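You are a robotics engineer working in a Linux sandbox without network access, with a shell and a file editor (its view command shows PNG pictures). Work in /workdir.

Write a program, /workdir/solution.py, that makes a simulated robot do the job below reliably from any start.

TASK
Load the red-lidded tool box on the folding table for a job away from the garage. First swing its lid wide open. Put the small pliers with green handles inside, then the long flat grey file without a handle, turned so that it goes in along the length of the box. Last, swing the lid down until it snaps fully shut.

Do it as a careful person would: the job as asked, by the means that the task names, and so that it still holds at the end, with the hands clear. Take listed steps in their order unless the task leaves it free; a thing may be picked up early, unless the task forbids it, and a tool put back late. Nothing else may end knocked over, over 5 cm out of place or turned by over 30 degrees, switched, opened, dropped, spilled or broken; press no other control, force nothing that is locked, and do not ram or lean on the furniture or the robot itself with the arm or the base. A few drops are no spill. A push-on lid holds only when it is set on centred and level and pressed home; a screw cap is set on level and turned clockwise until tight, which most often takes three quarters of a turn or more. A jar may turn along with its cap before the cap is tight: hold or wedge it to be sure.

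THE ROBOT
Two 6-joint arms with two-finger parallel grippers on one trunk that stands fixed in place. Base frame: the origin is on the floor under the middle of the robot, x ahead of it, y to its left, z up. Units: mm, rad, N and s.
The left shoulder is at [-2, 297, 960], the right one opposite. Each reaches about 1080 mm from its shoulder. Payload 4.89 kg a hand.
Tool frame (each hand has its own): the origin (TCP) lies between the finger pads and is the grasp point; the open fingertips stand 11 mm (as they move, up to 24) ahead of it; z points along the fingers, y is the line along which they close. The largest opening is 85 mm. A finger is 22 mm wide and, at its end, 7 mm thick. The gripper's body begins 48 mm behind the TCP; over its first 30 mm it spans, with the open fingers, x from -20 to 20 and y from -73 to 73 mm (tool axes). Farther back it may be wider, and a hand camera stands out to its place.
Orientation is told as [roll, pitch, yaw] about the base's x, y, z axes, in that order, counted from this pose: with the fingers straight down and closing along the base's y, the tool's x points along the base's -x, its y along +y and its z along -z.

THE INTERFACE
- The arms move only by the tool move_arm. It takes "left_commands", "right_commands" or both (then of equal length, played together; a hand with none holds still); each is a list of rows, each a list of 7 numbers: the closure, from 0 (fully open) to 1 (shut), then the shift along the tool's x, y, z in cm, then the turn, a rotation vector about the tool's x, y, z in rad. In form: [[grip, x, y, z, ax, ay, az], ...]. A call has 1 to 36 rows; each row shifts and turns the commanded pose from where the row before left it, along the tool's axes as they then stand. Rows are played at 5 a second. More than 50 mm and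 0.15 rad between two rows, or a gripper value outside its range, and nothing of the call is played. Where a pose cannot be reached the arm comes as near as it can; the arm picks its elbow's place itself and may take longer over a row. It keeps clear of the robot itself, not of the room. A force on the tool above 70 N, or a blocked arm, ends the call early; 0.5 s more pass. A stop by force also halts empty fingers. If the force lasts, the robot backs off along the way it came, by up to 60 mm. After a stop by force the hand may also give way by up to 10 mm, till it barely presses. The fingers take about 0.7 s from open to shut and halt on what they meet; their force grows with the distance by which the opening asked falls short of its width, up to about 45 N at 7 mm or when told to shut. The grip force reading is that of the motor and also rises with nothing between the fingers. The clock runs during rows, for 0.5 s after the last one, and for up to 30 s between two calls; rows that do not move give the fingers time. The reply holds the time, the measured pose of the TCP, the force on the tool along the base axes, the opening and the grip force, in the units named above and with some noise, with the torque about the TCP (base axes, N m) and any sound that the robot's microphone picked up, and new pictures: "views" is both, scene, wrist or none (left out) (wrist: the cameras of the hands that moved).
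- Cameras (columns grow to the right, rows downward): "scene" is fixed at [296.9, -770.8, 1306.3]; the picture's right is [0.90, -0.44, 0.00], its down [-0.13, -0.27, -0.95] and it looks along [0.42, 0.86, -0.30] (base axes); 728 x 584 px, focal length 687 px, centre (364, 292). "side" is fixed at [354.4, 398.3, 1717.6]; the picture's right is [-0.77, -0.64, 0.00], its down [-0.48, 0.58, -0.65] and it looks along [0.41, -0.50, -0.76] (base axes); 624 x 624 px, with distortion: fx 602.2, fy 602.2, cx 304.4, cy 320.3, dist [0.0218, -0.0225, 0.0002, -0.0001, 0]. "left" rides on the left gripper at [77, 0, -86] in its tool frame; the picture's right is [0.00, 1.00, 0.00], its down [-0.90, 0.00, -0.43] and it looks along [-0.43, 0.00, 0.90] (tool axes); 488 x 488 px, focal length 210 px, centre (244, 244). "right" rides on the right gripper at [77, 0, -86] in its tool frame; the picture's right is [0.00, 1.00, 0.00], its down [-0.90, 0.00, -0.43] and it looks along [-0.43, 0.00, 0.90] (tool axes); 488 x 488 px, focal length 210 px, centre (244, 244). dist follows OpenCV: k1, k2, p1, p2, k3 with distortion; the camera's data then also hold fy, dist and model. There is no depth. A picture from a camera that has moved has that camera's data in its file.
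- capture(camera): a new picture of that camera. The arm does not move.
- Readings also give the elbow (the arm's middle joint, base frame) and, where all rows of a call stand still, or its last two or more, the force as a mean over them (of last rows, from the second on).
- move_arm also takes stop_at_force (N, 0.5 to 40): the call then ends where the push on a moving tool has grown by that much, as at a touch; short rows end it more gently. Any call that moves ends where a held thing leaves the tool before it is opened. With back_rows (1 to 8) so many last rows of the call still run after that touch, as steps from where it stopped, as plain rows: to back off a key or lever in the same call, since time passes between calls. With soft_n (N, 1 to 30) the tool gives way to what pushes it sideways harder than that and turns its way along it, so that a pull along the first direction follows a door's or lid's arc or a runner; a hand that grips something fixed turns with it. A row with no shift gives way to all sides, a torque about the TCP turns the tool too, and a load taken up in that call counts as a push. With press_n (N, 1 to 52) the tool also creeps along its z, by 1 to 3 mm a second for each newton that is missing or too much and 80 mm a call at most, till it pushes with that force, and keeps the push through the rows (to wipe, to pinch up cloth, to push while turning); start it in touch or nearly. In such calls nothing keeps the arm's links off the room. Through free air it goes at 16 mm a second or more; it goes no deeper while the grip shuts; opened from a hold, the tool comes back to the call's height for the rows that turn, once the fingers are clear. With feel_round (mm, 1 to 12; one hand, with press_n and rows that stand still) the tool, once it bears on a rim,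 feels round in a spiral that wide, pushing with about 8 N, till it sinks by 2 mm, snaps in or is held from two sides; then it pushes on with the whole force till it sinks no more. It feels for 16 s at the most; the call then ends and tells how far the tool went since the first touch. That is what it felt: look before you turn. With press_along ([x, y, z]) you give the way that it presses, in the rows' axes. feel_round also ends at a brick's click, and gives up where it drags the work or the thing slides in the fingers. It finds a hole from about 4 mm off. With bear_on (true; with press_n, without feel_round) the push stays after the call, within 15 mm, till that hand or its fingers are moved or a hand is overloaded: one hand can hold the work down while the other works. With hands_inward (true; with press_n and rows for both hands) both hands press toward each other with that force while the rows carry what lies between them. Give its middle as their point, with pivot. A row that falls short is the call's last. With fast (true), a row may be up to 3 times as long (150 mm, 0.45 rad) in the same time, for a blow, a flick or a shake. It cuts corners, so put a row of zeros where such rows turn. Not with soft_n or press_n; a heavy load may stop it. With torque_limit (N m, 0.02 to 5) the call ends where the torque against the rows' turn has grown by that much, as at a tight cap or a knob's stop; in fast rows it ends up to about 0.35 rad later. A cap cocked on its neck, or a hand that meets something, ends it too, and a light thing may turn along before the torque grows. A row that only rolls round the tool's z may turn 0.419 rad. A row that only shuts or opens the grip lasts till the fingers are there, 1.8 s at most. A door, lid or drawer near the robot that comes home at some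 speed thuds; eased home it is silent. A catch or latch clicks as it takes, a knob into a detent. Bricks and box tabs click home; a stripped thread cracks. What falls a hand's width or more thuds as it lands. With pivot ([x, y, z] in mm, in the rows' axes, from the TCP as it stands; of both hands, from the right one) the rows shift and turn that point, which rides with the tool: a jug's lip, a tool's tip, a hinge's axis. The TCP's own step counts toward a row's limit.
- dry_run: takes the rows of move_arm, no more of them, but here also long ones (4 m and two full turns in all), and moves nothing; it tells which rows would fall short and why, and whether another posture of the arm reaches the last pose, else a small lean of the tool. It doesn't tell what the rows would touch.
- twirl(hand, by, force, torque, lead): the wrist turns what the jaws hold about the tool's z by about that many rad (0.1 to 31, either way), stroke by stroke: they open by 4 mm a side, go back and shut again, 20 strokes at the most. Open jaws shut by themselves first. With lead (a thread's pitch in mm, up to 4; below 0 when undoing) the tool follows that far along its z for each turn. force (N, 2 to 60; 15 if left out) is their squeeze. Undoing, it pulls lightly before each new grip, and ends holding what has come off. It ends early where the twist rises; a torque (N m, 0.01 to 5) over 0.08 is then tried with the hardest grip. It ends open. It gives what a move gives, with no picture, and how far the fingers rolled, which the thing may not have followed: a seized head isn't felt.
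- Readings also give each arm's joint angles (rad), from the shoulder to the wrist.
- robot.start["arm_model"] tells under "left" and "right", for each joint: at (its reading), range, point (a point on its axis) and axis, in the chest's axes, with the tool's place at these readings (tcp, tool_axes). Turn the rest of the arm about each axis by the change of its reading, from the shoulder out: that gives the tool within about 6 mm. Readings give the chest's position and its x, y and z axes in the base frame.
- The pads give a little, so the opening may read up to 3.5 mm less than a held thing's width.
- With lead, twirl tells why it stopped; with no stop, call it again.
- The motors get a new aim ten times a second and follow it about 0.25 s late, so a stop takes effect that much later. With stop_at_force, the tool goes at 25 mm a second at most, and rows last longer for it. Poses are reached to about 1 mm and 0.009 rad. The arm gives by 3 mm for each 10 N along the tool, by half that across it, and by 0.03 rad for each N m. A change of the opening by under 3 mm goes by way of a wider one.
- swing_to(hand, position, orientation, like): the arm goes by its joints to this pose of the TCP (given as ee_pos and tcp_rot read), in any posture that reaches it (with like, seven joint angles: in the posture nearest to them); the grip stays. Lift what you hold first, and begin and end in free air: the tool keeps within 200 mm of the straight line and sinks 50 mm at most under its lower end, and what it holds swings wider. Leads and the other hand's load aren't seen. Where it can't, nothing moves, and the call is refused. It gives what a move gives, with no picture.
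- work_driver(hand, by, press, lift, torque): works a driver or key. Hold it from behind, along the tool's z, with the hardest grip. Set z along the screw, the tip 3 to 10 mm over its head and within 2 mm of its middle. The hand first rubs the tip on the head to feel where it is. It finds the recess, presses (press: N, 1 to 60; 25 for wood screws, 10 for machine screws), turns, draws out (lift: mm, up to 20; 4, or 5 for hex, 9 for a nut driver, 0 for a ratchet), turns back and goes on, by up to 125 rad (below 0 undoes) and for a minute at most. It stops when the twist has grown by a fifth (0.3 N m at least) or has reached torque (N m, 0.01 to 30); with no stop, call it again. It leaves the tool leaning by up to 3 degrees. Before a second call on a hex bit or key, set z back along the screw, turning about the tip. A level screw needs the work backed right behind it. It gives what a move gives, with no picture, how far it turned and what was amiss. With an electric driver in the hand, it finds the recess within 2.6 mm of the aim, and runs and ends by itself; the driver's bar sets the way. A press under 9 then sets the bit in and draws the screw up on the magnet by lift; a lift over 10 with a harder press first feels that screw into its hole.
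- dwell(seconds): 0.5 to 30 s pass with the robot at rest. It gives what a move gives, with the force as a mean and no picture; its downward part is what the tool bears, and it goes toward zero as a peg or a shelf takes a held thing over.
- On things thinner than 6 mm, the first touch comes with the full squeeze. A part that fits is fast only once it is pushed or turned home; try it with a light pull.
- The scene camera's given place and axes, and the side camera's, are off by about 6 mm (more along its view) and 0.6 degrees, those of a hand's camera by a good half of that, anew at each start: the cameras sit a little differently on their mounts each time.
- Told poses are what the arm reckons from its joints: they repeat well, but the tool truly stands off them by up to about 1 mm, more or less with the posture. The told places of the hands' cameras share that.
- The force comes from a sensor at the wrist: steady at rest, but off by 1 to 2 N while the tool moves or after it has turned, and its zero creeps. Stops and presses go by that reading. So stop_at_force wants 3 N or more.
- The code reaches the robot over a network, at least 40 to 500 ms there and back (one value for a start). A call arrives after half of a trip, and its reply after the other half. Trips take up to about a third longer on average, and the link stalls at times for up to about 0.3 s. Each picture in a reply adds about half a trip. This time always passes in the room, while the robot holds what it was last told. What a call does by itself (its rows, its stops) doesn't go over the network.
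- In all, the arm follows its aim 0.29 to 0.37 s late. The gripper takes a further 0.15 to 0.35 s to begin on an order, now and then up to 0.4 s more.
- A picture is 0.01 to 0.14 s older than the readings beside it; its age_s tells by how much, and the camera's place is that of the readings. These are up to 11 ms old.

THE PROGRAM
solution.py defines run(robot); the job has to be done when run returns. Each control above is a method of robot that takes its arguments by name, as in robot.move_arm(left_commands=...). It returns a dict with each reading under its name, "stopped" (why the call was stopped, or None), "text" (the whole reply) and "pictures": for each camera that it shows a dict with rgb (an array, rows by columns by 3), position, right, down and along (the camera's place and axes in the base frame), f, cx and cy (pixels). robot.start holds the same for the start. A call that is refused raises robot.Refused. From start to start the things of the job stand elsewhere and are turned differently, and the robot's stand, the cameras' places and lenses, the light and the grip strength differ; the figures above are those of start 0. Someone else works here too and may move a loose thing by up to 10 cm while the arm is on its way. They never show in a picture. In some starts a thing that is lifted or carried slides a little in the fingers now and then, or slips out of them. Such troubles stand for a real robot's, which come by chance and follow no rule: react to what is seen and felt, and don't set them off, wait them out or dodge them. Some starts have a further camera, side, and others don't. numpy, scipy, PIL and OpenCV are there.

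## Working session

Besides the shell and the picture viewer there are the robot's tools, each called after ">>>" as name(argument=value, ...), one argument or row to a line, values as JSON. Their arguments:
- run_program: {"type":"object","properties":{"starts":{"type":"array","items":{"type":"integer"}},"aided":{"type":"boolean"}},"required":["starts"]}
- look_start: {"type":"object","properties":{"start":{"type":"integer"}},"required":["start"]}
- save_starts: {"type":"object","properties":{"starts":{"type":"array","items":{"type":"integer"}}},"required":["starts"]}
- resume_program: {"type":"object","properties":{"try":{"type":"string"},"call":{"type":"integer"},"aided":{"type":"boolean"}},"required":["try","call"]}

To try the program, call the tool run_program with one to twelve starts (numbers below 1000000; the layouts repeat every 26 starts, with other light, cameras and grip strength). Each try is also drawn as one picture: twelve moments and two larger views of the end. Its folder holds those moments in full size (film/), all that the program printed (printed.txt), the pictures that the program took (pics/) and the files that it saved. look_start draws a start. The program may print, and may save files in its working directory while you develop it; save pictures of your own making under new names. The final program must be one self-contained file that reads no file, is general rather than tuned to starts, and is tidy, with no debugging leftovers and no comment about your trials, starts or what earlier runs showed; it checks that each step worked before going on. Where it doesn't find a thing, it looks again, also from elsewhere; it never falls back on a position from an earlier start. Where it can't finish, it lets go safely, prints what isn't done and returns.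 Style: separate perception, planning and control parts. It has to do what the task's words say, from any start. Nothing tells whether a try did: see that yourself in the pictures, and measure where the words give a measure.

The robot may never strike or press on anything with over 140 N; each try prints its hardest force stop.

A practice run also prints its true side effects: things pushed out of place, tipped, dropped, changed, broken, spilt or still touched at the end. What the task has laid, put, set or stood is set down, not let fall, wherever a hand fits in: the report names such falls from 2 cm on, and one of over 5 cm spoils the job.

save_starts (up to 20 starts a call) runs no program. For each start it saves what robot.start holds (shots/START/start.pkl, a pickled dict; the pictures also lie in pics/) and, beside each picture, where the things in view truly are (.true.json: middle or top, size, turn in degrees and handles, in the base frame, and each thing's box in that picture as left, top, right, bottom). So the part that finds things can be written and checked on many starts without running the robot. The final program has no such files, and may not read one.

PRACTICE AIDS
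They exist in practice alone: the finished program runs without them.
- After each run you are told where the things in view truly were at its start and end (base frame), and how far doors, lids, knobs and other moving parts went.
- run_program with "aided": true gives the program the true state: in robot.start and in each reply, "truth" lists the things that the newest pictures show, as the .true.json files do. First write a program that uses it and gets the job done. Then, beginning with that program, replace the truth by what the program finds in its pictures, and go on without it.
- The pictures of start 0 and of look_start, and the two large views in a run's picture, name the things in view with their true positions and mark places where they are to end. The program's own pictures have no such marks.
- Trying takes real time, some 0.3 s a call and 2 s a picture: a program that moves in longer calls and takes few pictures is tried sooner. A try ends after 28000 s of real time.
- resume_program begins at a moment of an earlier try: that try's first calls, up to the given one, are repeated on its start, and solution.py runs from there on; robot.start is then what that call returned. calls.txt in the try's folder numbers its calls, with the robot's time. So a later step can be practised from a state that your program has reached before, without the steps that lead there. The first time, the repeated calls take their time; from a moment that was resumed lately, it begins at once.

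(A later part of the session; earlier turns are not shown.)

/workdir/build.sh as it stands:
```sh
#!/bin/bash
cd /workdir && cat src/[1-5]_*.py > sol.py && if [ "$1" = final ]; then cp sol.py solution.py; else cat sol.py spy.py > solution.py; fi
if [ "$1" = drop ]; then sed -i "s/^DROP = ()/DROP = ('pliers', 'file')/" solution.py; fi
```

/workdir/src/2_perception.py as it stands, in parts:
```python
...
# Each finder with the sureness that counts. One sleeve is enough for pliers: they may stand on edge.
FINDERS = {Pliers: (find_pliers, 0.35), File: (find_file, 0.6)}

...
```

```bash
cd /workdir && sed -i 's/File: (find_file, 0.6)}/File: (find_file, 0.57)}/' src/2_perception.py && ./build.sh final && awk 'length>120' solution.py | wc -l && python -c "import solution" && sed -n '/^def scan_for_blade/,/^def slide_to_ends/p;/^def find_file/,/^def find_tool/p' solution.py
```

```text
0
def scan_for_blade(view, layers, level, centre, radius, step, yaws):
    """The best match of a smooth strip of the blade's size that is lower in tone than its ground."""
    count = int((radius + 0.6 * File.BLADE) / step)
    offsets = step * np.arange(-count, count + 1)
    xs, ys = np.meshgrid(centre[0] + offsets, centre[1] + offsets)
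    pixels = view.project(np.stack([xs, ys, np.full(xs.shape, level + File.THICKNESS)], -1))
    sheet = np.dstack([sample(image, pixels) for image in (view.shade, view.is_busy, *layers)])
    too_far = np.hypot(*np.meshgrid(offsets, offsets)) > radius
    inner, outer = round((File.WIDTH / 2.0 - 2.2) / step), round((File.WIDTH / 2.0 + 1.8) / step)

    def lengthwise(image, length):
        """The mean along the rows over that length."""
        return cv2.blur(image, (2 * round(length / 2.0 / step) + 1, 1), borderType=cv2.BORDER_CONSTANT)

    best = (-1.0, None)
    for yaw in yaws:
        warp = cv2.getRotationMatrix2D((count, count), float(yaw), 1.0)
        shade, busy, tone, shown = cv2.split(lengthwise(cv2.warpAffine(sheet, warp, xs.shape), 10.0))
        shown = ((np.roll(shown, outer, 0) > 0.99) & (np.roll(shown, -outer, 0) > 0.99)).astype(np.float32)
        steps = [np.roll(tone, side * outer, 0) - np.roll(tone, side * inner, 0) for side in (-1, 1)]
        contrast = np.maximum(np.minimum(*steps), 0.0)
        unevenness = cv2.morphologyEx(shade, cv2.MORPH_GRADIENT, np.ones((2 * round(6.0 / step) + 1, 1)))
        smoothness = (1.0 - busy) * np.clip((0.3 - unevenness) / 0.15, 0.0, 1.0)
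        evidence = shown * smoothness * contrast / (contrast + 0.04)
        on_blade = lengthwise(evidence, File.BLADE)
        past_ends = 1.3 * lengthwise(evidence, 1.3 * File.BLADE) - on_blade
        match = (on_blade - past_ends) / np.maximum(lengthwise(shown, File.BLADE), 0.7)
        match[too_far] = -1.0
        _, top, _, spot = cv2.minMaxLoc(match)
        if top > best[0]:
            shift = about("z", yaw)[:2, :2] @ ((np.array(spot) - count) * step)
            best = (top, File(*(centre[:2] + shift), level, float(yaw)))
    return best[::-1]


def slide_to_ends(view, surface, file):
def find_file(view, box, inside, near, radius):
    """The file within radius of a point, by the long edges of its blade, and how sure that is."""
    level = box.table + (box.FLOOR if inside else 0.0)
    surface = view.surface(box, inside) * (cv2.dilate(view.is_teal, np.ones((5, 5))) < 0.8)
    # The blade is warmer in colour than its ground.
    if inside:  # It is lighter than the floor if it lies flat, and darker if it leans.
        tones = (-view.shade - 1.5 * view.warmth, view.shade)
    else:  # It is darker than the table, except in the shade by the box.
        tones = (view.shade - 3.0 * view.warmth, view.shade - 10.0 * view.warmth)
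    slant = 42.0 if inside else 90.0  # It is longer than the box is wide.
    found = []
    for tone in tones:
        yaws = box.yaw + 90.0 + np.arange(-slant, slant, 1.5)
        rough, _ = scan_for_blade(view, (tone, surface), level, near, radius, 2.0, yaws)
        yaws = rough.yaw + np.arange(-1.5, 1.51, 0.3)
        found.append(scan_for_blade(view, (tone, surface), level, rough.frame.position, 14.0, 0.5, yaws))
    file, sureness = max(found, key=lambda result: result[1])
    return slide_to_ends(view, surface, file), sureness


# Each finder with the sureness that counts. One sleeve is enough for pliers: they may stand on edge.
FINDERS = {Pliers: (find_pliers, 0.35), File: (find_file, 0.57)}


def find_tool(kind, view, box, inside, near, radius, strictness=1.0):
```

>>> run_program(
  starts=[67,76,77,78,79,80,81,82,83,84,85,86],
)

```text
start 67: the program ran to its end; ended at 182 s after 71 calls; force stops 0; side effects: none; picture: runs/020_start67/film.png
truly, at the start (base frame, mm): tool box lid middle [760.0, -180.0, 907.0], turned to -0.0 degrees (shut 0.0, open 105.0); small pliers middle [672.0, 113.0, 746.0], turned 113.0 degrees; tool box middle [761.0, -180.0, 801.0], turned -87.0 degrees; flat file middle [631.0, 10.0, 742.0], turned -91.0 degrees
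truly, at the end (base frame, mm): tool box lid middle [761.0, -181.0, 907.0], turned to -0.0 degrees (shut 0.0, open 105.0); small pliers middle [793.0, -144.0, 750.0], turned 92.0 degrees; tool box middle [762.0, -181.0, 802.0], turned -88.0 degrees; flat file middle [746.0, -217.0, 746.0], turned -88.0 degrees
truly, parts that move: tool box lid turns from 0 (shut) to 105 (open) degrees: -0 at the start, -0 to 105 on the way, -0 at the end; small pliers handle turns from 0 (shut) to -28 (open) degrees: 0 at the start, -0.1 to 0 on the way, -0 at the end; grinding disc turns from 0 (shut) to 360 (open) degrees: -0 at the start, -0 to -0 on the way, -0 at the end; locking pliers lever turns from 0 (shut) to -25 (open) degrees: -0 at the start, -0 to -0 on the way, -0 at the end; circlip pliers handle turns from 0 (shut) to -28 (open) degrees: -0 at the start, -0 to -0 on the way, -0 at the end
The box is loaded and shut.

start 76: the program ran to its end; ended at 178 s after 73 calls; force stops 0; side effects: none; picture: runs/020_start76/film.png
truly, at the start (base frame, mm): tool box lid middle [823.0, -103.0, 907.0], turned to -0.0 degrees (shut 0.0, open 105.0); small pliers middle [722.0, 163.0, 746.0], turned 113.0 degrees; tool box middle [825.0, -103.0, 802.0], turned -90.0 degrees; flat file middle [626.0, 255.0, 742.0], turned 85.0 degrees
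truly, at the end (base frame, mm): tool box lid middle [825.0, -101.0, 907.0], turned to -0.0 degrees (shut 0.0, open 105.0); small pliers middle [853.0, -52.0, 751.0], turned 90.0 degrees; tool box middle [826.0, -101.0, 802.0], turned -90.0 degrees; flat file middle [807.0, -75.0, 747.0], turned 90.0 degrees
truly, parts that move: tool box lid turns from 0 (shut) to 105 (open) degrees: -0 at the start, -0 to 105 on the way, -0 at the end; small pliers handle turns from 0 (shut) to -28 (open) degrees: 0 at the start, -1.4 to 0 on the way, -1.3 at the end; circlip pliers handle turns from 0 (shut) to -28 (open) degrees: -0 at the start, -0 to -0 on the way, -0 at the end; grinding disc turns from 0 (shut) to 360 (open) degrees: -0 at the start, -0 to -0 on the way, -0 at the end; locking pliers lever turns from 0 (shut) to -25 (open) degrees: -0 at the start, -0 to -0 on the way, -0 at the end
The box is loaded and shut.

start 77: the program ran to its end; ended at 211 s after 86 calls; force stops 0; side effects: none; picture: runs/020_start77/film.png
truly, at the start (base frame, mm): tool box lid middle [773.0, -53.0, 907.0], turned to -0.0 degrees (shut 0.0, open 105.0); small pliers middle [672.0, 213.0, 746.0], turned 113.0 degrees; tool box middle [775.0, -53.0, 802.0], turned -90.0 degrees; flat file middle [592.0, 68.0, 742.0], turned -95.0 degrees
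truly, at the end (base frame, mm): tool box lid middle [774.0, -51.0, 907.0], turned to -0.0 degrees (shut 0.0, open 105.0); small pliers middle [807.0, 42.0, 751.0], turned 92.0 degrees; tool box middle [776.0, -51.0, 802.0], turned -90.0 degrees; flat file middle [761.0, -61.0, 747.0], turned -90.0 degrees
truly, parts that move: tool box lid turns from 0 (shut) to 105 (open) degrees: -0 at the start, -0 to 105 on the way, -0 at the end; small pliers handle turns from 0 (shut) to -28 (open) degrees: 0 at the start, -4.1 to 0 on the way, -4.1 at the end; circlip pliers handle turns from 0 (shut) to -28 (open) degrees: -0 at the start, -0 to -0 on the way, -0 at the end; grinding disc turns from 0 (shut) to 360 (open) degrees: -0 at the start, -0 to -0 on the way, -0 at the end; locking pliers lever turns from 0 (shut) to -25 (open) degrees: -0 at the start, -0 to -0 on the way, -0 at the end
Trying to lay the pliers in the box: the hand is no longer over the pliers.
The box is loaded and shut.

start 78: the program ran to its end; ended at 184 s after 75 calls; force stops 0; side effects: none; picture: runs/020_start78/film.png
truly, at the start (base frame, mm): tool box lid middle [823.0, -103.0, 907.0], turned to -0.0 degrees (shut 0.0, open 105.0); small pliers middle [722.0, 163.0, 746.0], turned 113.0 degrees; tool box middle [825.0, -103.0, 802.0], turned -90.0 degrees; flat file middle [625.0, 55.0, 742.0], turned -95.0 degrees
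truly, at the end (base frame, mm): tool box lid middle [825.0, -101.0, 907.0], turned to -0.0 degrees (shut 0.0, open 105.0); small pliers middle [858.0, -52.0, 751.0], turned 88.0 degrees; tool box middle [827.0, -101.0, 802.0], turned -91.0 degrees; flat file middle [809.0, -122.0, 747.0], turned -92.0 degrees
truly, parts that move: tool box lid turns from 0 (shut) to 105 (open) degrees: -0 at the start, -0 to 105 on the way, -0 at the end; small pliers handle turns from 0 (shut) to -28 (open) degrees: 0 at the start, -2.2 to 0 on the way, -2.1 at the end; circlip pliers handle turns from 0 (shut) to -28 (open) degrees: -0 at the start, -0 to -0 on the way, -0 at the end; grinding disc turns from 0 (shut) to 360 (open) degrees: -0 at the start, -0 to -0 on the way, -0 at the end; locking pliers lever turns from 0 (shut) to -25 (open) degrees: -0 at the start, -0 to -0 on the way, -0 at the end
Trying to lay the pliers in the box: the left hand did not get where it should.
The box is loaded and shut.

start 79: the program ran to its end; ended at 269 s after 96 calls; force stops 0; side effects: none; picture: runs/020_start79/film.png
truly, at the start (base frame, mm): tool box lid middle [773.0, -103.0, 907.0], turned to -0.0 degrees (shut 0.0, open 105.0); small pliers middle [672.0, 163.0, 746.0], turned 113.0 degrees; tool box middle [775.0, -103.0, 802.0], turned -90.0 degrees; flat file middle [596.0, 42.0, 742.0], turned -90.0 degrees
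truly, at the end (base frame, mm): tool box lid middle [776.0, -102.0, 907.0], turned to -0.0 degrees (shut 0.0, open 105.0); small pliers middle [808.0, -56.0, 751.0], turned 92.0 degrees; tool box middle [777.0, -102.0, 802.0], turned -90.0 degrees; flat file middle [764.0, -129.0, 747.0], turned -90.0 degrees
truly, parts that move: tool box lid turns from 0 (shut) to 105 (open) degrees: -0 at the start, -0 to 105 on the way, -0 at the end; small pliers handle turns from 0 (shut) to -28 (open) degrees: 0 at the start, -0.8 to 0 on the way, -0.8 at the end; circlip pliers handle turns from 0 (shut) to -28 (open) degrees: -0 at the start, -0 to -0 on the way, -0 at the end; grinding disc turns from 0 (shut) to 360 (open) degrees: -0 at the start, -0 to -0 on the way, -0 at the end; locking pliers lever turns from 0 (shut) to -25 (open) degrees: -0 at the start, -0 to -0 on the way, -0 at the end
Trying to lay the file in the box: the hand is no longer over the file.
The box is loaded and shut.

start 80: the program ran to its end; ended at 286 s after 104 calls; force stops 0; side effects: none; picture: runs/020_start80/film.png
truly, at the start (base frame, mm): tool box lid middle [773.0, -103.0, 907.0], turned to -0.0 degrees (shut 0.0, open 105.0); small pliers middle [672.0, 163.0, 746.0], turned 113.0 degrees; tool box middle [775.0, -103.0, 802.0], turned -90.0 degrees; flat file middle [574.0, 73.0, 742.0], turned -92.0 degrees
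truly, at the end (base frame, mm): tool box lid middle [773.0, -100.0, 907.0], turned to -0.0 degrees (shut 0.0, open 105.0); small pliers middle [803.0, -6.0, 751.0], turned 90.0 degrees; tool box middle [774.0, -100.0, 802.0], turned -91.0 degrees; flat file middle [758.0, -109.0, 747.0], turned -91.0 degrees
truly, parts that move: tool box lid turns from 0 (shut) to 105 (open) degrees: -0 at the start, -0 to 105 on the way, -0 at the end; small pliers handle turns from 0 (shut) to -28 (open) degrees: 0 at the start, -0.9 to 0 on the way, -0.9 at the end; circlip pliers handle turns from 0 (shut) to -28 (open) degrees: -0 at the start, -0 to -0 on the way, -0 at the end; grinding disc turns from 0 (shut) to 360 (open) degrees: -0 at the start, -0 to -0 on the way, -0 at the end; locking pliers lever turns from 0 (shut) to -25 (open) degrees: -0 at the start, -0 to -0 on the way, -0 at the end
Trying to lay the pliers in the box: the hand is no longer over the pliers.
Trying to lay the file in the box: what the right hand held has left its fingers.
The box is loaded and shut.

start 81: the program ran to its end; ended at 290 s after 119 calls; force stops 0; side effects: file was dropped, not set down; flat file was let fall 15 cm into its place; picture: runs/020_start81/film.png
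truly, at the start (base frame, mm): tool box lid middle [773.0, -52.0, 907.0], turned to -0.0 degrees (shut 0.0, open 105.0); small pliers middle [672.0, 213.0, 746.0], turned 113.0 degrees; tool box middle [775.0, -52.0, 802.0], turned -90.0 degrees; flat file middle [592.0, -38.0, 742.0], turned -81.0 degrees
truly, at the end (base frame, mm): tool box lid middle [774.0, -56.0, 907.0], turned to -0.0 degrees (shut 0.0, open 105.0); small pliers middle [803.0, -14.0, 751.0], turned 92.0 degrees; tool box middle [776.0, -56.0, 802.0], turned -90.0 degrees; flat file middle [760.0, -84.0, 747.0], turned -90.0 degrees
truly, parts that move: tool box lid turns from 0 (shut) to 105 (open) degrees: -0 at the start, -0 to 105 on the way, -0 at the end; small pliers handle turns from 0 (shut) to -28 (open) degrees: 0 at the start, -1.1 to 0 on the way, -0.4 at the end; circlip pliers handle turns from 0 (shut) to -28 (open) degrees: -0 at the start, -0 to -0 on the way, -0 at the end; grinding disc turns from 0 (shut) to 360 (open) degrees: -0 at the start, -0 to -0 on the way, -0 at the end; locking pliers lever turns from 0 (shut) to -25 (open) degrees: -0 at the start, -0 to -0 on the way, -0 at the end
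Trying to lay the pliers in the box: what the left hand held has left its fingers.
Trying to lay the file in the box: what the right hand held has left its fingers.
The box is loaded and shut.

start 82: the program ran to its end; ended at 655 s after 258 calls; force stops 0; side effects: file was dropped, not set down; flat file was let fall 15 cm into its place; picture: runs/020_start82/film.png
truly, at the start (base frame, mm): tool box lid middle [823.0, -103.0, 907.0], turned to -0.0 degrees (shut 0.0, open 105.0); small pliers middle [722.0, 163.0, 746.0], turned 113.0 degrees; tool box middle [825.0, -103.0, 802.0], turned -90.0 degrees; flat file middle [642.0, 80.0, 742.0], turned -86.0 degrees
truly, at the end (base frame, mm): tool box lid middle [1001.0, -106.0, 958.0], turned to 105.0 degrees (shut 0.0, open 105.0); small pliers middle [856.0, -55.0, 751.0], turned 90.0 degrees; tool box middle [827.0, -104.0, 802.0], turned -90.0 degrees; flat file middle [713.0, -10.0, 742.0], turned -91.0 degrees
truly, parts that move: tool box lid turns from 0 (shut) to 105 (open) degrees: -0 at the start, -0 to 105 on the way, 105 at the end; small pliers handle turns from 0 (shut) to -28 (open) degrees: 0 at the start, -2.6 to 0 on the way, -2.4 at the end; circlip pliers handle turns from 0 (shut) to -28 (open) degrees: -0 at the start, -0 to -0 on the way, -0 at the end; grinding disc turns from 0 (shut) to 360 (open) degrees: -0 at the start, -0 to -0 on the way, -0 at the end; locking pliers lever turns from 0 (shut) to -25 (open) degrees: -0 at the start, -0 to -0 on the way, -0 at the end
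Trying to lay the file in the box: what the right hand held has left its fingers.
Trying to lay the file in the box: what the right hand held has left its fingers.
Trying to lay the file in the box: what the right hand held has left its fingers.
Trying to lay the file in the box: what the right hand held has left its fingers.
Trying to lay the file in the box: no file to be seen.
Trying to lay the file in the box: no file to be seen.
Trying to lay the file in the box: no file to be seen.
Trying to lay the file in the box: no file to be seen.
Trying to lay the file in the box: no file to be seen.
Trying to lay the file in the box: no file to be seen.
Not done: lay the file in the box, shut the lid.

start 83: the program ran to its end; ended at 227 s after 82 calls; force stops 0; side effects: none; picture: runs/020_start83/film.png
truly, at the start (base frame, mm): tool box lid middle [823.0, -52.0, 907.0], turned to -0.0 degrees (shut 0.0, open 105.0); small pliers middle [722.0, 213.0, 746.0], turned 113.0 degrees; tool box middle [825.0, -52.0, 802.0], turned -90.0 degrees; flat file middle [674.0, -1.0, 742.0], turned -96.0 degrees
truly, at the end (base frame, mm): tool box lid middle [825.0, -51.0, 907.0], turned to -0.0 degrees (shut 0.0, open 105.0); small pliers middle [855.0, -4.0, 751.0], turned 90.0 degrees; tool box middle [827.0, -51.0, 802.0], turned -90.0 degrees; flat file middle [812.0, -90.0, 747.0], turned -90.0 degrees
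truly, parts that move: tool box lid turns from 0 (shut) to 105 (open) degrees: -0 at the start, -0 to 105 on the way, -0 at the end; small pliers handle turns from 0 (shut) to -28 (open) degrees: 0 at the start, -0.8 to 0 on the way, -0.1 at the end; circlip pliers handle turns from 0 (shut) to -28 (open) degrees: -0 at the start, -0 to -0 on the way, -0 at the end; grinding disc turns from 0 (shut) to 360 (open) degrees: -0 at the start, -0 to -0 on the way, -0 at the end; locking pliers lever turns from 0 (shut) to -25 (open) degrees: -0 at the start, -0 to -0 on the way, -0 at the end
The box is loaded and shut.

start 84: the program ran to its end; ended at 257 s after 102 calls; force stops 0; side effects: none; picture: runs/020_start84/film.png
truly, at the start (base frame, mm): tool box lid middle [773.0, -52.0, 907.0], turned to -0.0 degrees (shut 0.0, open 105.0); small pliers middle [672.0, 213.0, 746.0], turned 113.0 degrees; tool box middle [775.0, -52.0, 802.0], turned -90.0 degrees; flat file middle [622.0, -17.0, 742.0], turned -94.0 degrees
truly, at the end (base frame, mm): tool box lid middle [775.0, -52.0, 907.0], turned to -0.0 degrees (shut 0.0, open 105.0); small pliers middle [806.0, -3.0, 751.0], turned 91.0 degrees; tool box middle [776.0, -52.0, 802.0], turned -90.0 degrees; flat file middle [760.0, -64.0, 747.0], turned -90.0 degrees
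truly, parts that move: tool box lid turns from 0 (shut) to 105 (open) degrees: -0 at the start, -0 to 105 on the way, -0 at the end; small pliers handle turns from 0 (shut) to -28 (open) degrees: 0 at the start, -1.9 to 0 on the way, -1.9 at the end; circlip pliers handle turns from 0 (shut) to -28 (open) degrees: -0 at the start, -0 to -0 on the way, -0 at the end; grinding disc turns from 0 (shut) to 360 (open) degrees: -0 at the start, -0 to -0 on the way, -0 at the end; locking pliers lever turns from 0 (shut) to -25 (open) degrees: -0 at the start, -0 to -0 on the way, -0 at the end
Trying to lay the file in the box: what the right hand held has left its fingers.
The box is loaded and shut.

start 85: the program ran to its end; ended at 174 s after 72 calls; force stops 0; side effects: none; picture: runs/020_start85/film.png
truly, at the start (base frame, mm): tool box lid middle [773.0, -52.0, 907.0], turned to -0.0 degrees (shut 0.0, open 105.0); small pliers middle [672.0, 213.0, 746.0], turned 113.0 degrees; tool box middle [775.0, -52.0, 802.0], turned -90.0 degrees; flat file middle [601.0, 254.0, 742.0], turned -91.0 degrees
truly, at the end (base frame, mm): tool box lid middle [777.0, -54.0, 907.0], turned to -0.0 degrees (shut 0.0, open 105.0); small pliers middle [810.0, -5.0, 751.0], turned 90.0 degrees; tool box middle [778.0, -54.0, 802.0], turned -90.0 degrees; flat file middle [762.0, -63.0, 747.0], turned -90.0 degrees
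truly, parts that move: tool box lid turns from 0 (shut) to 105 (open) degrees: -0 at the start, -0 to 105 on the way, -0 at the end; small pliers handle turns from 0 (shut) to -28 (open) degrees: 0 at the start, -1.9 to 0 on the way, -1.9 at the end; circlip pliers handle turns from 0 (shut) to -28 (open) degrees: -0 at the start, -0 to -0 on the way, -0 at the end; grinding disc turns from 0 (shut) to 360 (open) degrees: -0 at the start, -0 to -0 on the way, -0 at the end; locking pliers lever turns from 0 (shut) to -25 (open) degrees: -0 at the start, -0 to -0 on the way, -0 at the end
The box is loaded and shut.

start 86: the program ran to its end; ended at 165 s after 70 calls; force stops 0; side effects: none; picture: runs/020_start86/film.png
truly, at the start (base frame, mm): tool box lid middle [773.0, -152.0, 907.0], turned to -0.0 degrees (shut 0.0, open 105.0); small pliers middle [672.0, 113.0, 746.0], turned 113.0 degrees; tool box middle [775.0, -152.0, 802.0], turned -90.0 degrees; flat file middle [582.0, 61.0, 742.0], turned -86.0 degrees
truly, at the end (base frame, mm): tool box lid middle [775.0, -151.0, 907.0], turned to -0.0 degrees (shut 0.0, open 105.0); small pliers middle [804.0, -103.0, 751.0], turned 91.0 degrees; tool box middle [776.0, -151.0, 802.0], turned -90.0 degrees; flat file middle [757.0, -176.0, 747.0], turned -91.0 degrees
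truly, parts that move: tool box lid turns from 0 (shut) to 105 (open) degrees: -0 at the start, -0 to 105 on the way, -0 at the end; small pliers handle turns from 0 (shut) to -28 (open) degrees: 0 at the start, -0.6 to 0 on the way, -0.5 at the end; circlip pliers handle turns from 0 (shut) to -28 (open) degrees: -0 at the start, -0 to -0 on the way, -0 at the end; grinding disc turns from 0 (shut) to 360 (open) degrees: -0 at the start, -0 to -0 on the way, -0 at the end; locking pliers lever turns from 0 (shut) to -25 (open) degrees: -0 at the start, -0 to -0 on the way, -0 at the end
The box is loaded and shut.
```

```bash
cd /workdir && ls runs/020_start82 runs/020_start82/pics | head -120 | tr '\n' ' '; echo; sed -n 40,140p runs/020_start82/calls.txt | cut -c1-220; cat t26.py
```

```text
runs/020_start82: calls.txt film film.png pics printed.txt solution.py  runs/020_start82/pics: 000_left.json 000_left.png 000_right.json 000_right.png 000_scene.json 000_scene.png 000_side.json 000_side.png 004_right.json 004_right.png 007_right.json 007_right.png 009_right.json 009_right.png 012_right.json 012_right.png 021_right.json 021_right.png 026_left.json 026_left.png 033_left.json 033_left.png 053_right.json 053_right.png 057_right.json 057_right.png 064_right.json 064_right.png 076_right.json 076_right.png 080_right.json 080_right.png 087_right.json 087_right.png 099_right.json 099_right.png 102_right.json 102_right.png 106_right.json 106_right.png 117_right.json 117_right.png 123_right.json 123_right.png 135_right.json 135_right.png 138_right.json 138_right.png 144_right.json 144_right.png 155_right.json 155_right.png 158_right.json 158_right.png 162_right.json 162_right.png 165_right.json 165_right.png 169_right.json 169_right.png 173_left.json 173_left.png 178_right.json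 178_right.png 180_right.json 180_right.png 183_right.json 183_right.png 187_right.json 187_right.png 190_right.json 190_right.png 193_right.json 193_right.png 198_left.json 198_left.png 202_right.json 202_right.png 205_right.json 205_right.png 208_right.json 208_right.png 211_right.json 211_right.png 214_right.json 214_right.png 217_right.json 217_right.png 221_right.json 221_right.png 225_left.json 225_left.png 230_right.json 230_right.png 232_right.json 232_right.png 235_right.json 235_right.png 238_right.json 238_right.png 241_right.json 241_right.png 245_right.json 245_right.png 249_left.json 249_left.png 253_right.json 253_right.png 256_right.json 256_right.png 259_right.json 
40 98.9 s capture
41 99.6 s dry_run
42 101.9 s move_arm
43 101.9 s capture
44 108.5 s dry_run
45 109.2 s dry_run
46 112.5 s move_arm
47 118.8 s move_arm
48 118.9 s capture
49 123.3 s move_arm
50 125.6 s move_arm
51 126.8 s move_arm
52 128.8 s move_arm
53 130.3 s move_arm
54 131.7 s move_arm
55 133.8 s move_arm
56 135.5 s move_arm
57 140.0 s move_arm
58 140.1 s capture
59 140.8 s dry_run
60 143.1 s move_arm
61 143.1 s capture
62 151.2 s dry_run
63 151.7 s dry_run
64 155.1 s move_arm
65 161.4 s move_arm
66 161.5 s capture
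67 165.2 s move_arm
68 167.5 s move_arm
69 168.6 s move_arm
70 170.5 s move_arm
71 172.0 s move_arm
72 175.3 s move_arm
73 177.4 s move_arm
74 178.5 s move_arm
75 183.2 s move_arm
76 183.3 s capture
77 183.8 s dry_run
78 186.1 s move_arm
79 186.2 s capture
80 193.2 s dry_run
81 195.2 s move_arm
82 195.2 s capture
83 205.0 s dry_run
84 206.7 s move_arm
85 213.7 s move_arm
86 215.8 s move_arm
87 217.9 s move_arm
88 220.5 s move_arm
89 220.5 s dry_run
90 222.2 s move_arm
91 222.3 s capture
92 230.2 s dry_run
93 230.8 s dry_run
94 234.2 s move_arm
95 240.5 s move_arm
96 240.6 s capture
97 243.9 s move_arm
98 246.1 s move_arm
99 247.2 s move_arm
100 249.1 s move_arm
101 250.6 s move_arm
102 252.5 s move_arm
103 254.6 s move_arm
104 255.9 s move_arm
105 260.4 s move_arm
106 260.5 s capture
107 261.0 s dry_run
108 263.3 s move_arm
109 263.3 s capture
110 270.4 s dry_run
111 271.0 s dry_run
112 274.3 s move_arm
113 280.7 s move_arm
114 280.8 s capture
115 285.1 s move_arm
116 287.4 s move_arm
117 288.6 s move_arm
118 290.4 s move_arm
119 292.0 s move_arm
120 294.9 s move_arm
121 297.0 s move_arm
122 298.1 s move_arm
123 302.8 s move_arm
124 302.8 s capture
125 303.3 s dry_run
126 305.6 s move_arm
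127 305.7 s capture
128 311.8 s dry_run
129 313.3 s move_arm
130 313.4 s capture
131 319.8 s dry_run
132 322.1 s move_arm
133 322.1 s capture
134 328.9 s dry_run
135 331.0 s move_arm
136 331.1 s capture
137 341.1 s move_arm
138 341.1 s dry_run
139 344.4 s move_arm
140 344.5 s capture
from rp import *
import glob, os
for d in sorted(sum((glob.glob('runs/'+p) for p in sys.argv[1:]),[])):
    run=os.path.basename(d)
    if not os.path.exists(d+'/calls.pkl'): continue
    s,c=load(run); who=[l.split()[1] for l in open(d+'/log.txt') if l[0].isdigit()]
    out=[]
    for i,(w,(n,kw,r)) in enumerate(zip(who,c)):
        if isinstance(r,str) or n!='move_arm': continue
        side=next(k[:-9] for k in kw if k.endswith('_commands'))
        if w.endswith('take/set_opening') and r[side+'_opening']>5:
            seq=[]
            for w2,(n2,kw2,r2) in list(zip(who,c))[i+1:i+7]:
                if 'carry' not in w2 or n2!='move_arm': break
                seq.append('X' if r2[side+'_opening']<5 else '.')
            out.append(f"{'P' if r[side+'_opening']<18 else 'F'}{side[0]}{r[side+'_grasp_force']:.0f}{''.join(seq)}")
    print(run,' '.join(out))
```

View /workdir/runs/020_start82/film.png

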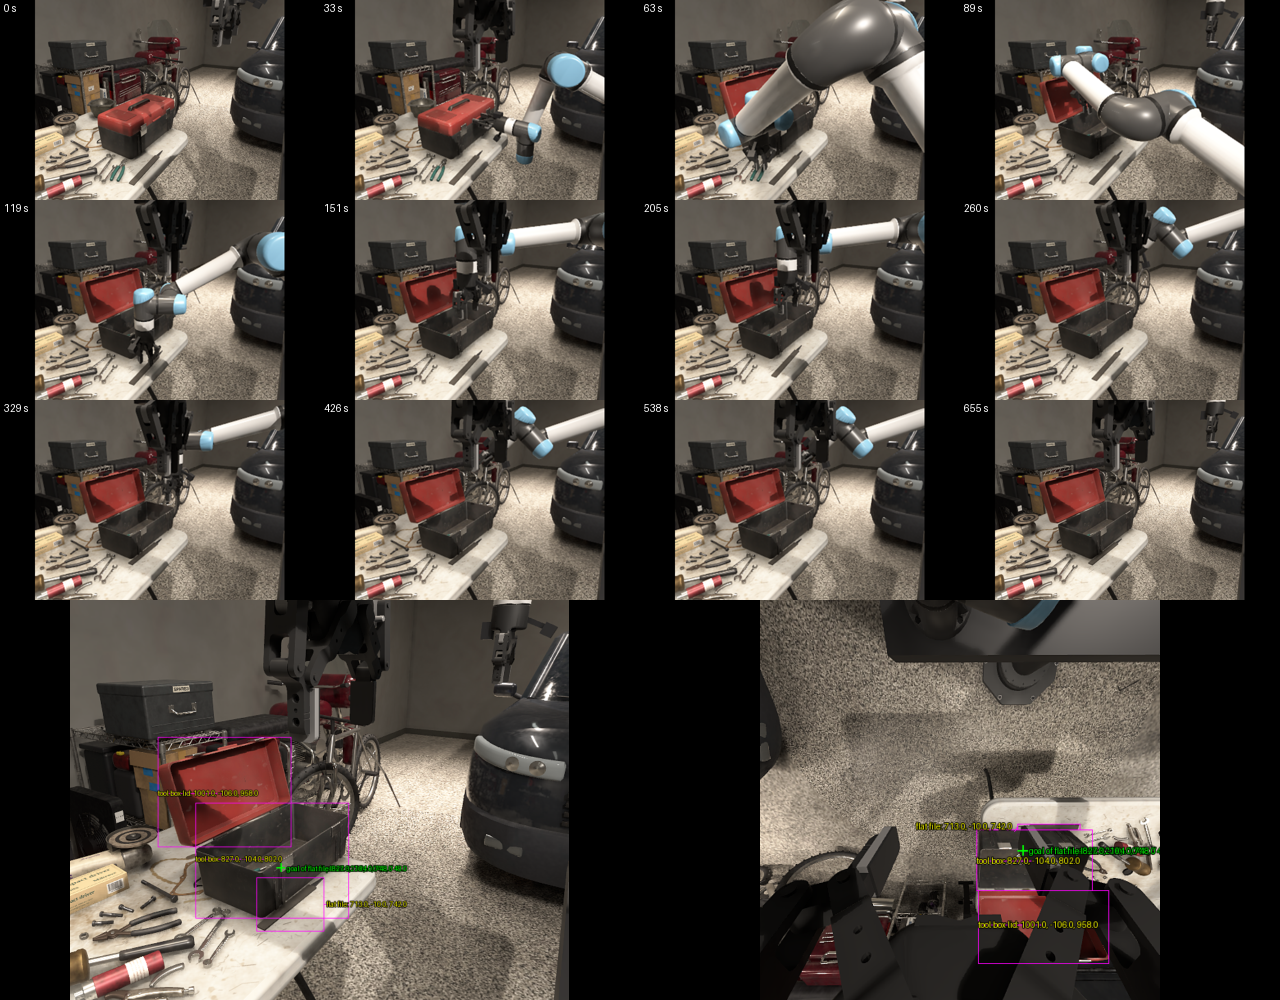

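```bash
cd /workdir && python t26.py '01*' ; ./build.sh
```

```text
010_start26 Pl32.... Fr31....
010_start31 Pl20.... Fr21....
011_start27 Pl25..... Fr25....
011_start28 Pl27.... Fr27....
011_start31 Pl20.... Fr21.X
011_start33 Pl42..... Fl41....
011_start37 Pl28.... Fr29....
011_start41 
012_start34 Pr30XX Pr30.... Fr30... Fr30....
012_start41 Pr23... Pr23.... Fr23...
012_start43 Pl27... Pr27.... Fr26... Fr27.....
012_start49 
014_start52 Pl40..... Fr41.X Fr40X Fr41.X Fr41....
014_start53 Pl42.... Fr42....
014_start54 Pl28..... Fr28XX Fr28....
014_start55 Pl20.... Fr20....
014_start56 Pl38.... Fr38....
014_start57 Pl29.X Pl30.X Pl29.... Fr30.X Fr30...X
014_start58 Pl42.... Fr41.X Fr42...X Fr42....
014_start59 Pl38..... Fl38....
014_start60 Pr31..... Fr31....
014_start61 Pl39..... Fr38....
014_start62 Pl44.... Fr44....
014_start63 Pl31.... Fr31....
015_start34 Pr30... Pr30.... Fr30...
015_start41 Pr23... Pr22.... Fr23...
015_start43 Pl26...
015_start49 Pl28... Pr28.... Fr28... Fr27.....
016_start34 Pr30... Pr30.... Fr29... Fr30....
016_start41 Pr23... Pr23.... Fr22... Fr23....
016_start43 Pl27... Pr27.... Fr26... Fr27....
016_start46 Pl26... Pr26.... Fr26... Fr27....
017_start26 
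017_start41 
019_start64 Pr31.... Fr31....
019_start65 Pl28.... Fr29....
019_start67 Pr20.....
019_start72 Pl23.... Fr23....
```

>>> run_program(
  starts=[82,81,66,74],
  aided=true,
)

```text
start 82: the program ran to its end; ended at 170 s after 87 calls; force stops 0; side effects: none; picture: runs/021_start82/film.png
truly, at the start (base frame, mm): tool box lid middle [823.0, -103.0, 907.0], turned to -0.0 degrees (shut 0.0, open 105.0); small pliers middle [722.0, 163.0, 746.0], turned 113.0 degrees; tool box middle [825.0, -103.0, 802.0], turned -90.0 degrees; flat file middle [642.0, 80.0, 742.0], turned -86.0 degrees
truly, at the end (base frame, mm): tool box lid middle [825.0, -103.0, 907.0], turned to -0.0 degrees (shut 0.0, open 105.0); small pliers middle [858.0, -67.0, 751.0], turned 84.0 degrees; tool box middle [827.0, -103.0, 802.0], turned -91.0 degrees; flat file middle [808.0, -126.0, 747.0], turned -91.0 degrees
truly, parts that move: tool box lid turns from 0 (shut) to 105 (open) degrees: -0 at the start, -0 to 105 on the way, -0 at the end; small pliers handle turns from 0 (shut) to -28 (open) degrees: 0 at the start, -0.8 to 0 on the way, -0.5 at the end; circlip pliers handle turns from 0 (shut) to -28 (open) degrees: -0 at the start, -0 to -0 on the way, -0 at the end; grinding disc turns from 0 (shut) to 360 (open) degrees: -0 at the start, -0 to -0 on the way, -0 at the end; locking pliers lever turns from 0 (shut) to -25 (open) degrees: -0 at the start, -0 to -0 on the way, -0 at the end
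The box is loaded and shut.

start 81: the program ran to its end; ended at 217 s after 90 calls; force stops 0; side effects: none; picture: runs/021_start81/film.png
truly, at the start (base frame, mm): tool box lid middle [773.0, -52.0, 907.0], turned to -0.0 degrees (shut 0.0, open 105.0); small pliers middle [672.0, 213.0, 746.0], turned 113.0 degrees; tool box middle [775.0, -52.0, 802.0], turned -90.0 degrees; flat file middle [592.0, -38.0, 742.0], turned -81.0 degrees
truly, at the end (base frame, mm): tool box lid middle [774.0, -60.0, 907.0], turned to -0.0 degrees (shut 0.0, open 105.0); small pliers middle [801.0, -17.0, 751.0], turned 92.0 degrees; tool box middle [776.0, -60.0, 802.0], turned -89.0 degrees; flat file middle [760.0, -102.0, 747.0], turned -90.0 degrees
truly, parts that move: tool box lid turns from 0 (shut) to 105 (open) degrees: -0 at the start, -0 to 105 on the way, -0 at the end; small pliers handle turns from 0 (shut) to -28 (open) degrees: 0 at the start, -1.3 to 0 on the way, -1.3 at the end; circlip pliers handle turns from 0 (shut) to -28 (open) degrees: -0 at the start, -0 to -0 on the way, -0 at the end; grinding disc turns from 0 (shut) to 360 (open) degrees: -0 at the start, -0 to -0 on the way, -0 at the end; locking pliers lever turns from 0 (shut) to -25 (open) degrees: -0 at the start, -0 to -0 on the way, -0 at the end
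Trying to lay the file in the box: what the right hand held has left its fingers.
The box is loaded and shut.

start 66: the program ran to its end; ended at 227 s after 97 calls; force stops 0; side effects: none; picture: runs/021_start66/film.png
truly, at the start (base frame, mm): tool box lid middle [773.0, -152.0, 907.0], turned to -0.0 degrees (shut 0.0, open 105.0); small pliers middle [672.0, 113.0, 746.0], turned 113.0 degrees; tool box middle [775.0, -152.0, 802.0], turned -90.0 degrees; flat file middle [583.0, 145.0, 742.0], turned 96.0 degrees
truly, at the end (base frame, mm): tool box lid middle [774.0, -152.0, 907.0], turned to -0.0 degrees (shut 0.0, open 105.0); small pliers middle [803.0, -106.0, 751.0], turned 91.0 degrees; tool box middle [776.0, -152.0, 802.0], turned -90.0 degrees; flat file middle [757.0, -128.0, 747.0], turned 90.0 degrees
truly, parts that move: tool box lid turns from 0 (shut) to 105 (open) degrees: -0 at the start, -0 to 105 on the way, -0 at the end; small pliers handle turns from 0 (shut) to -28 (open) degrees: 0 at the start, -1 to 0 on the way, -0.8 at the end; circlip pliers handle turns from 0 (shut) to -28 (open) degrees: -0 at the start, -0 to -0 on the way, -0 at the end; grinding disc turns from 0 (shut) to 360 (open) degrees: -0 at the start, -0 to -0 on the way, -0 at the end; locking pliers lever turns from 0 (shut) to -25 (open) degrees: -0 at the start, -0 to -0 on the way, -0 at the end
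Trying to lay the file in the box: what the right hand held has left its fingers.
The box is loaded and shut.

start 74: the program ran to its end; ended at 271 s after 120 calls; force stops 0; side effects: file was dropped, not set down; flat file was let fall 13 cm into its place; picture: runs/021_start74/film.png
truly, at the start (base frame, mm): tool box lid middle [773.0, -103.0, 907.0], turned to -0.0 degrees (shut 0.0, open 105.0); small pliers middle [672.0, 163.0, 746.0], turned 113.0 degrees; tool box middle [775.0, -103.0, 802.0], turned -90.0 degrees; flat file middle [582.0, 14.0, 742.0], turned -101.0 degrees
truly, at the end (base frame, mm): tool box lid middle [777.0, -103.0, 907.0], turned to -0.0 degrees (shut 0.0, open 105.0); small pliers middle [810.0, -53.0, 751.0], turned 93.0 degrees; tool box middle [779.0, -103.0, 802.0], turned -90.0 degrees; flat file middle [762.0, -132.0, 747.0], turned -92.0 degrees
truly, parts that move: tool box lid turns from 0 (shut) to 105 (open) degrees: -0 at the start, -0 to 105 on the way, -0 at the end; small pliers handle turns from 0 (shut) to -28 (open) degrees: 0 at the start, -1.6 to 0 on the way, -0.2 at the end; circlip pliers handle turns from 0 (shut) to -28 (open) degrees: -0 at the start, -0 to -0 on the way, -0 at the end; grinding disc turns from 0 (shut) to 360 (open) degrees: -0 at the start, -0 to -0 on the way, -0 at the end; locking pliers lever turns from 0 (shut) to -25 (open) degrees: -0 at the start, -0 to -0 on the way, -0 at the end
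Trying to lay the file in the box: what the right hand held has left its fingers.
Trying to lay the file in the box: the fingers closed to 0 mm, so not on the file.
Trying to lay the file in the box: the fingers closed to 0 mm, so not on the file.
The box is loaded and shut.
```

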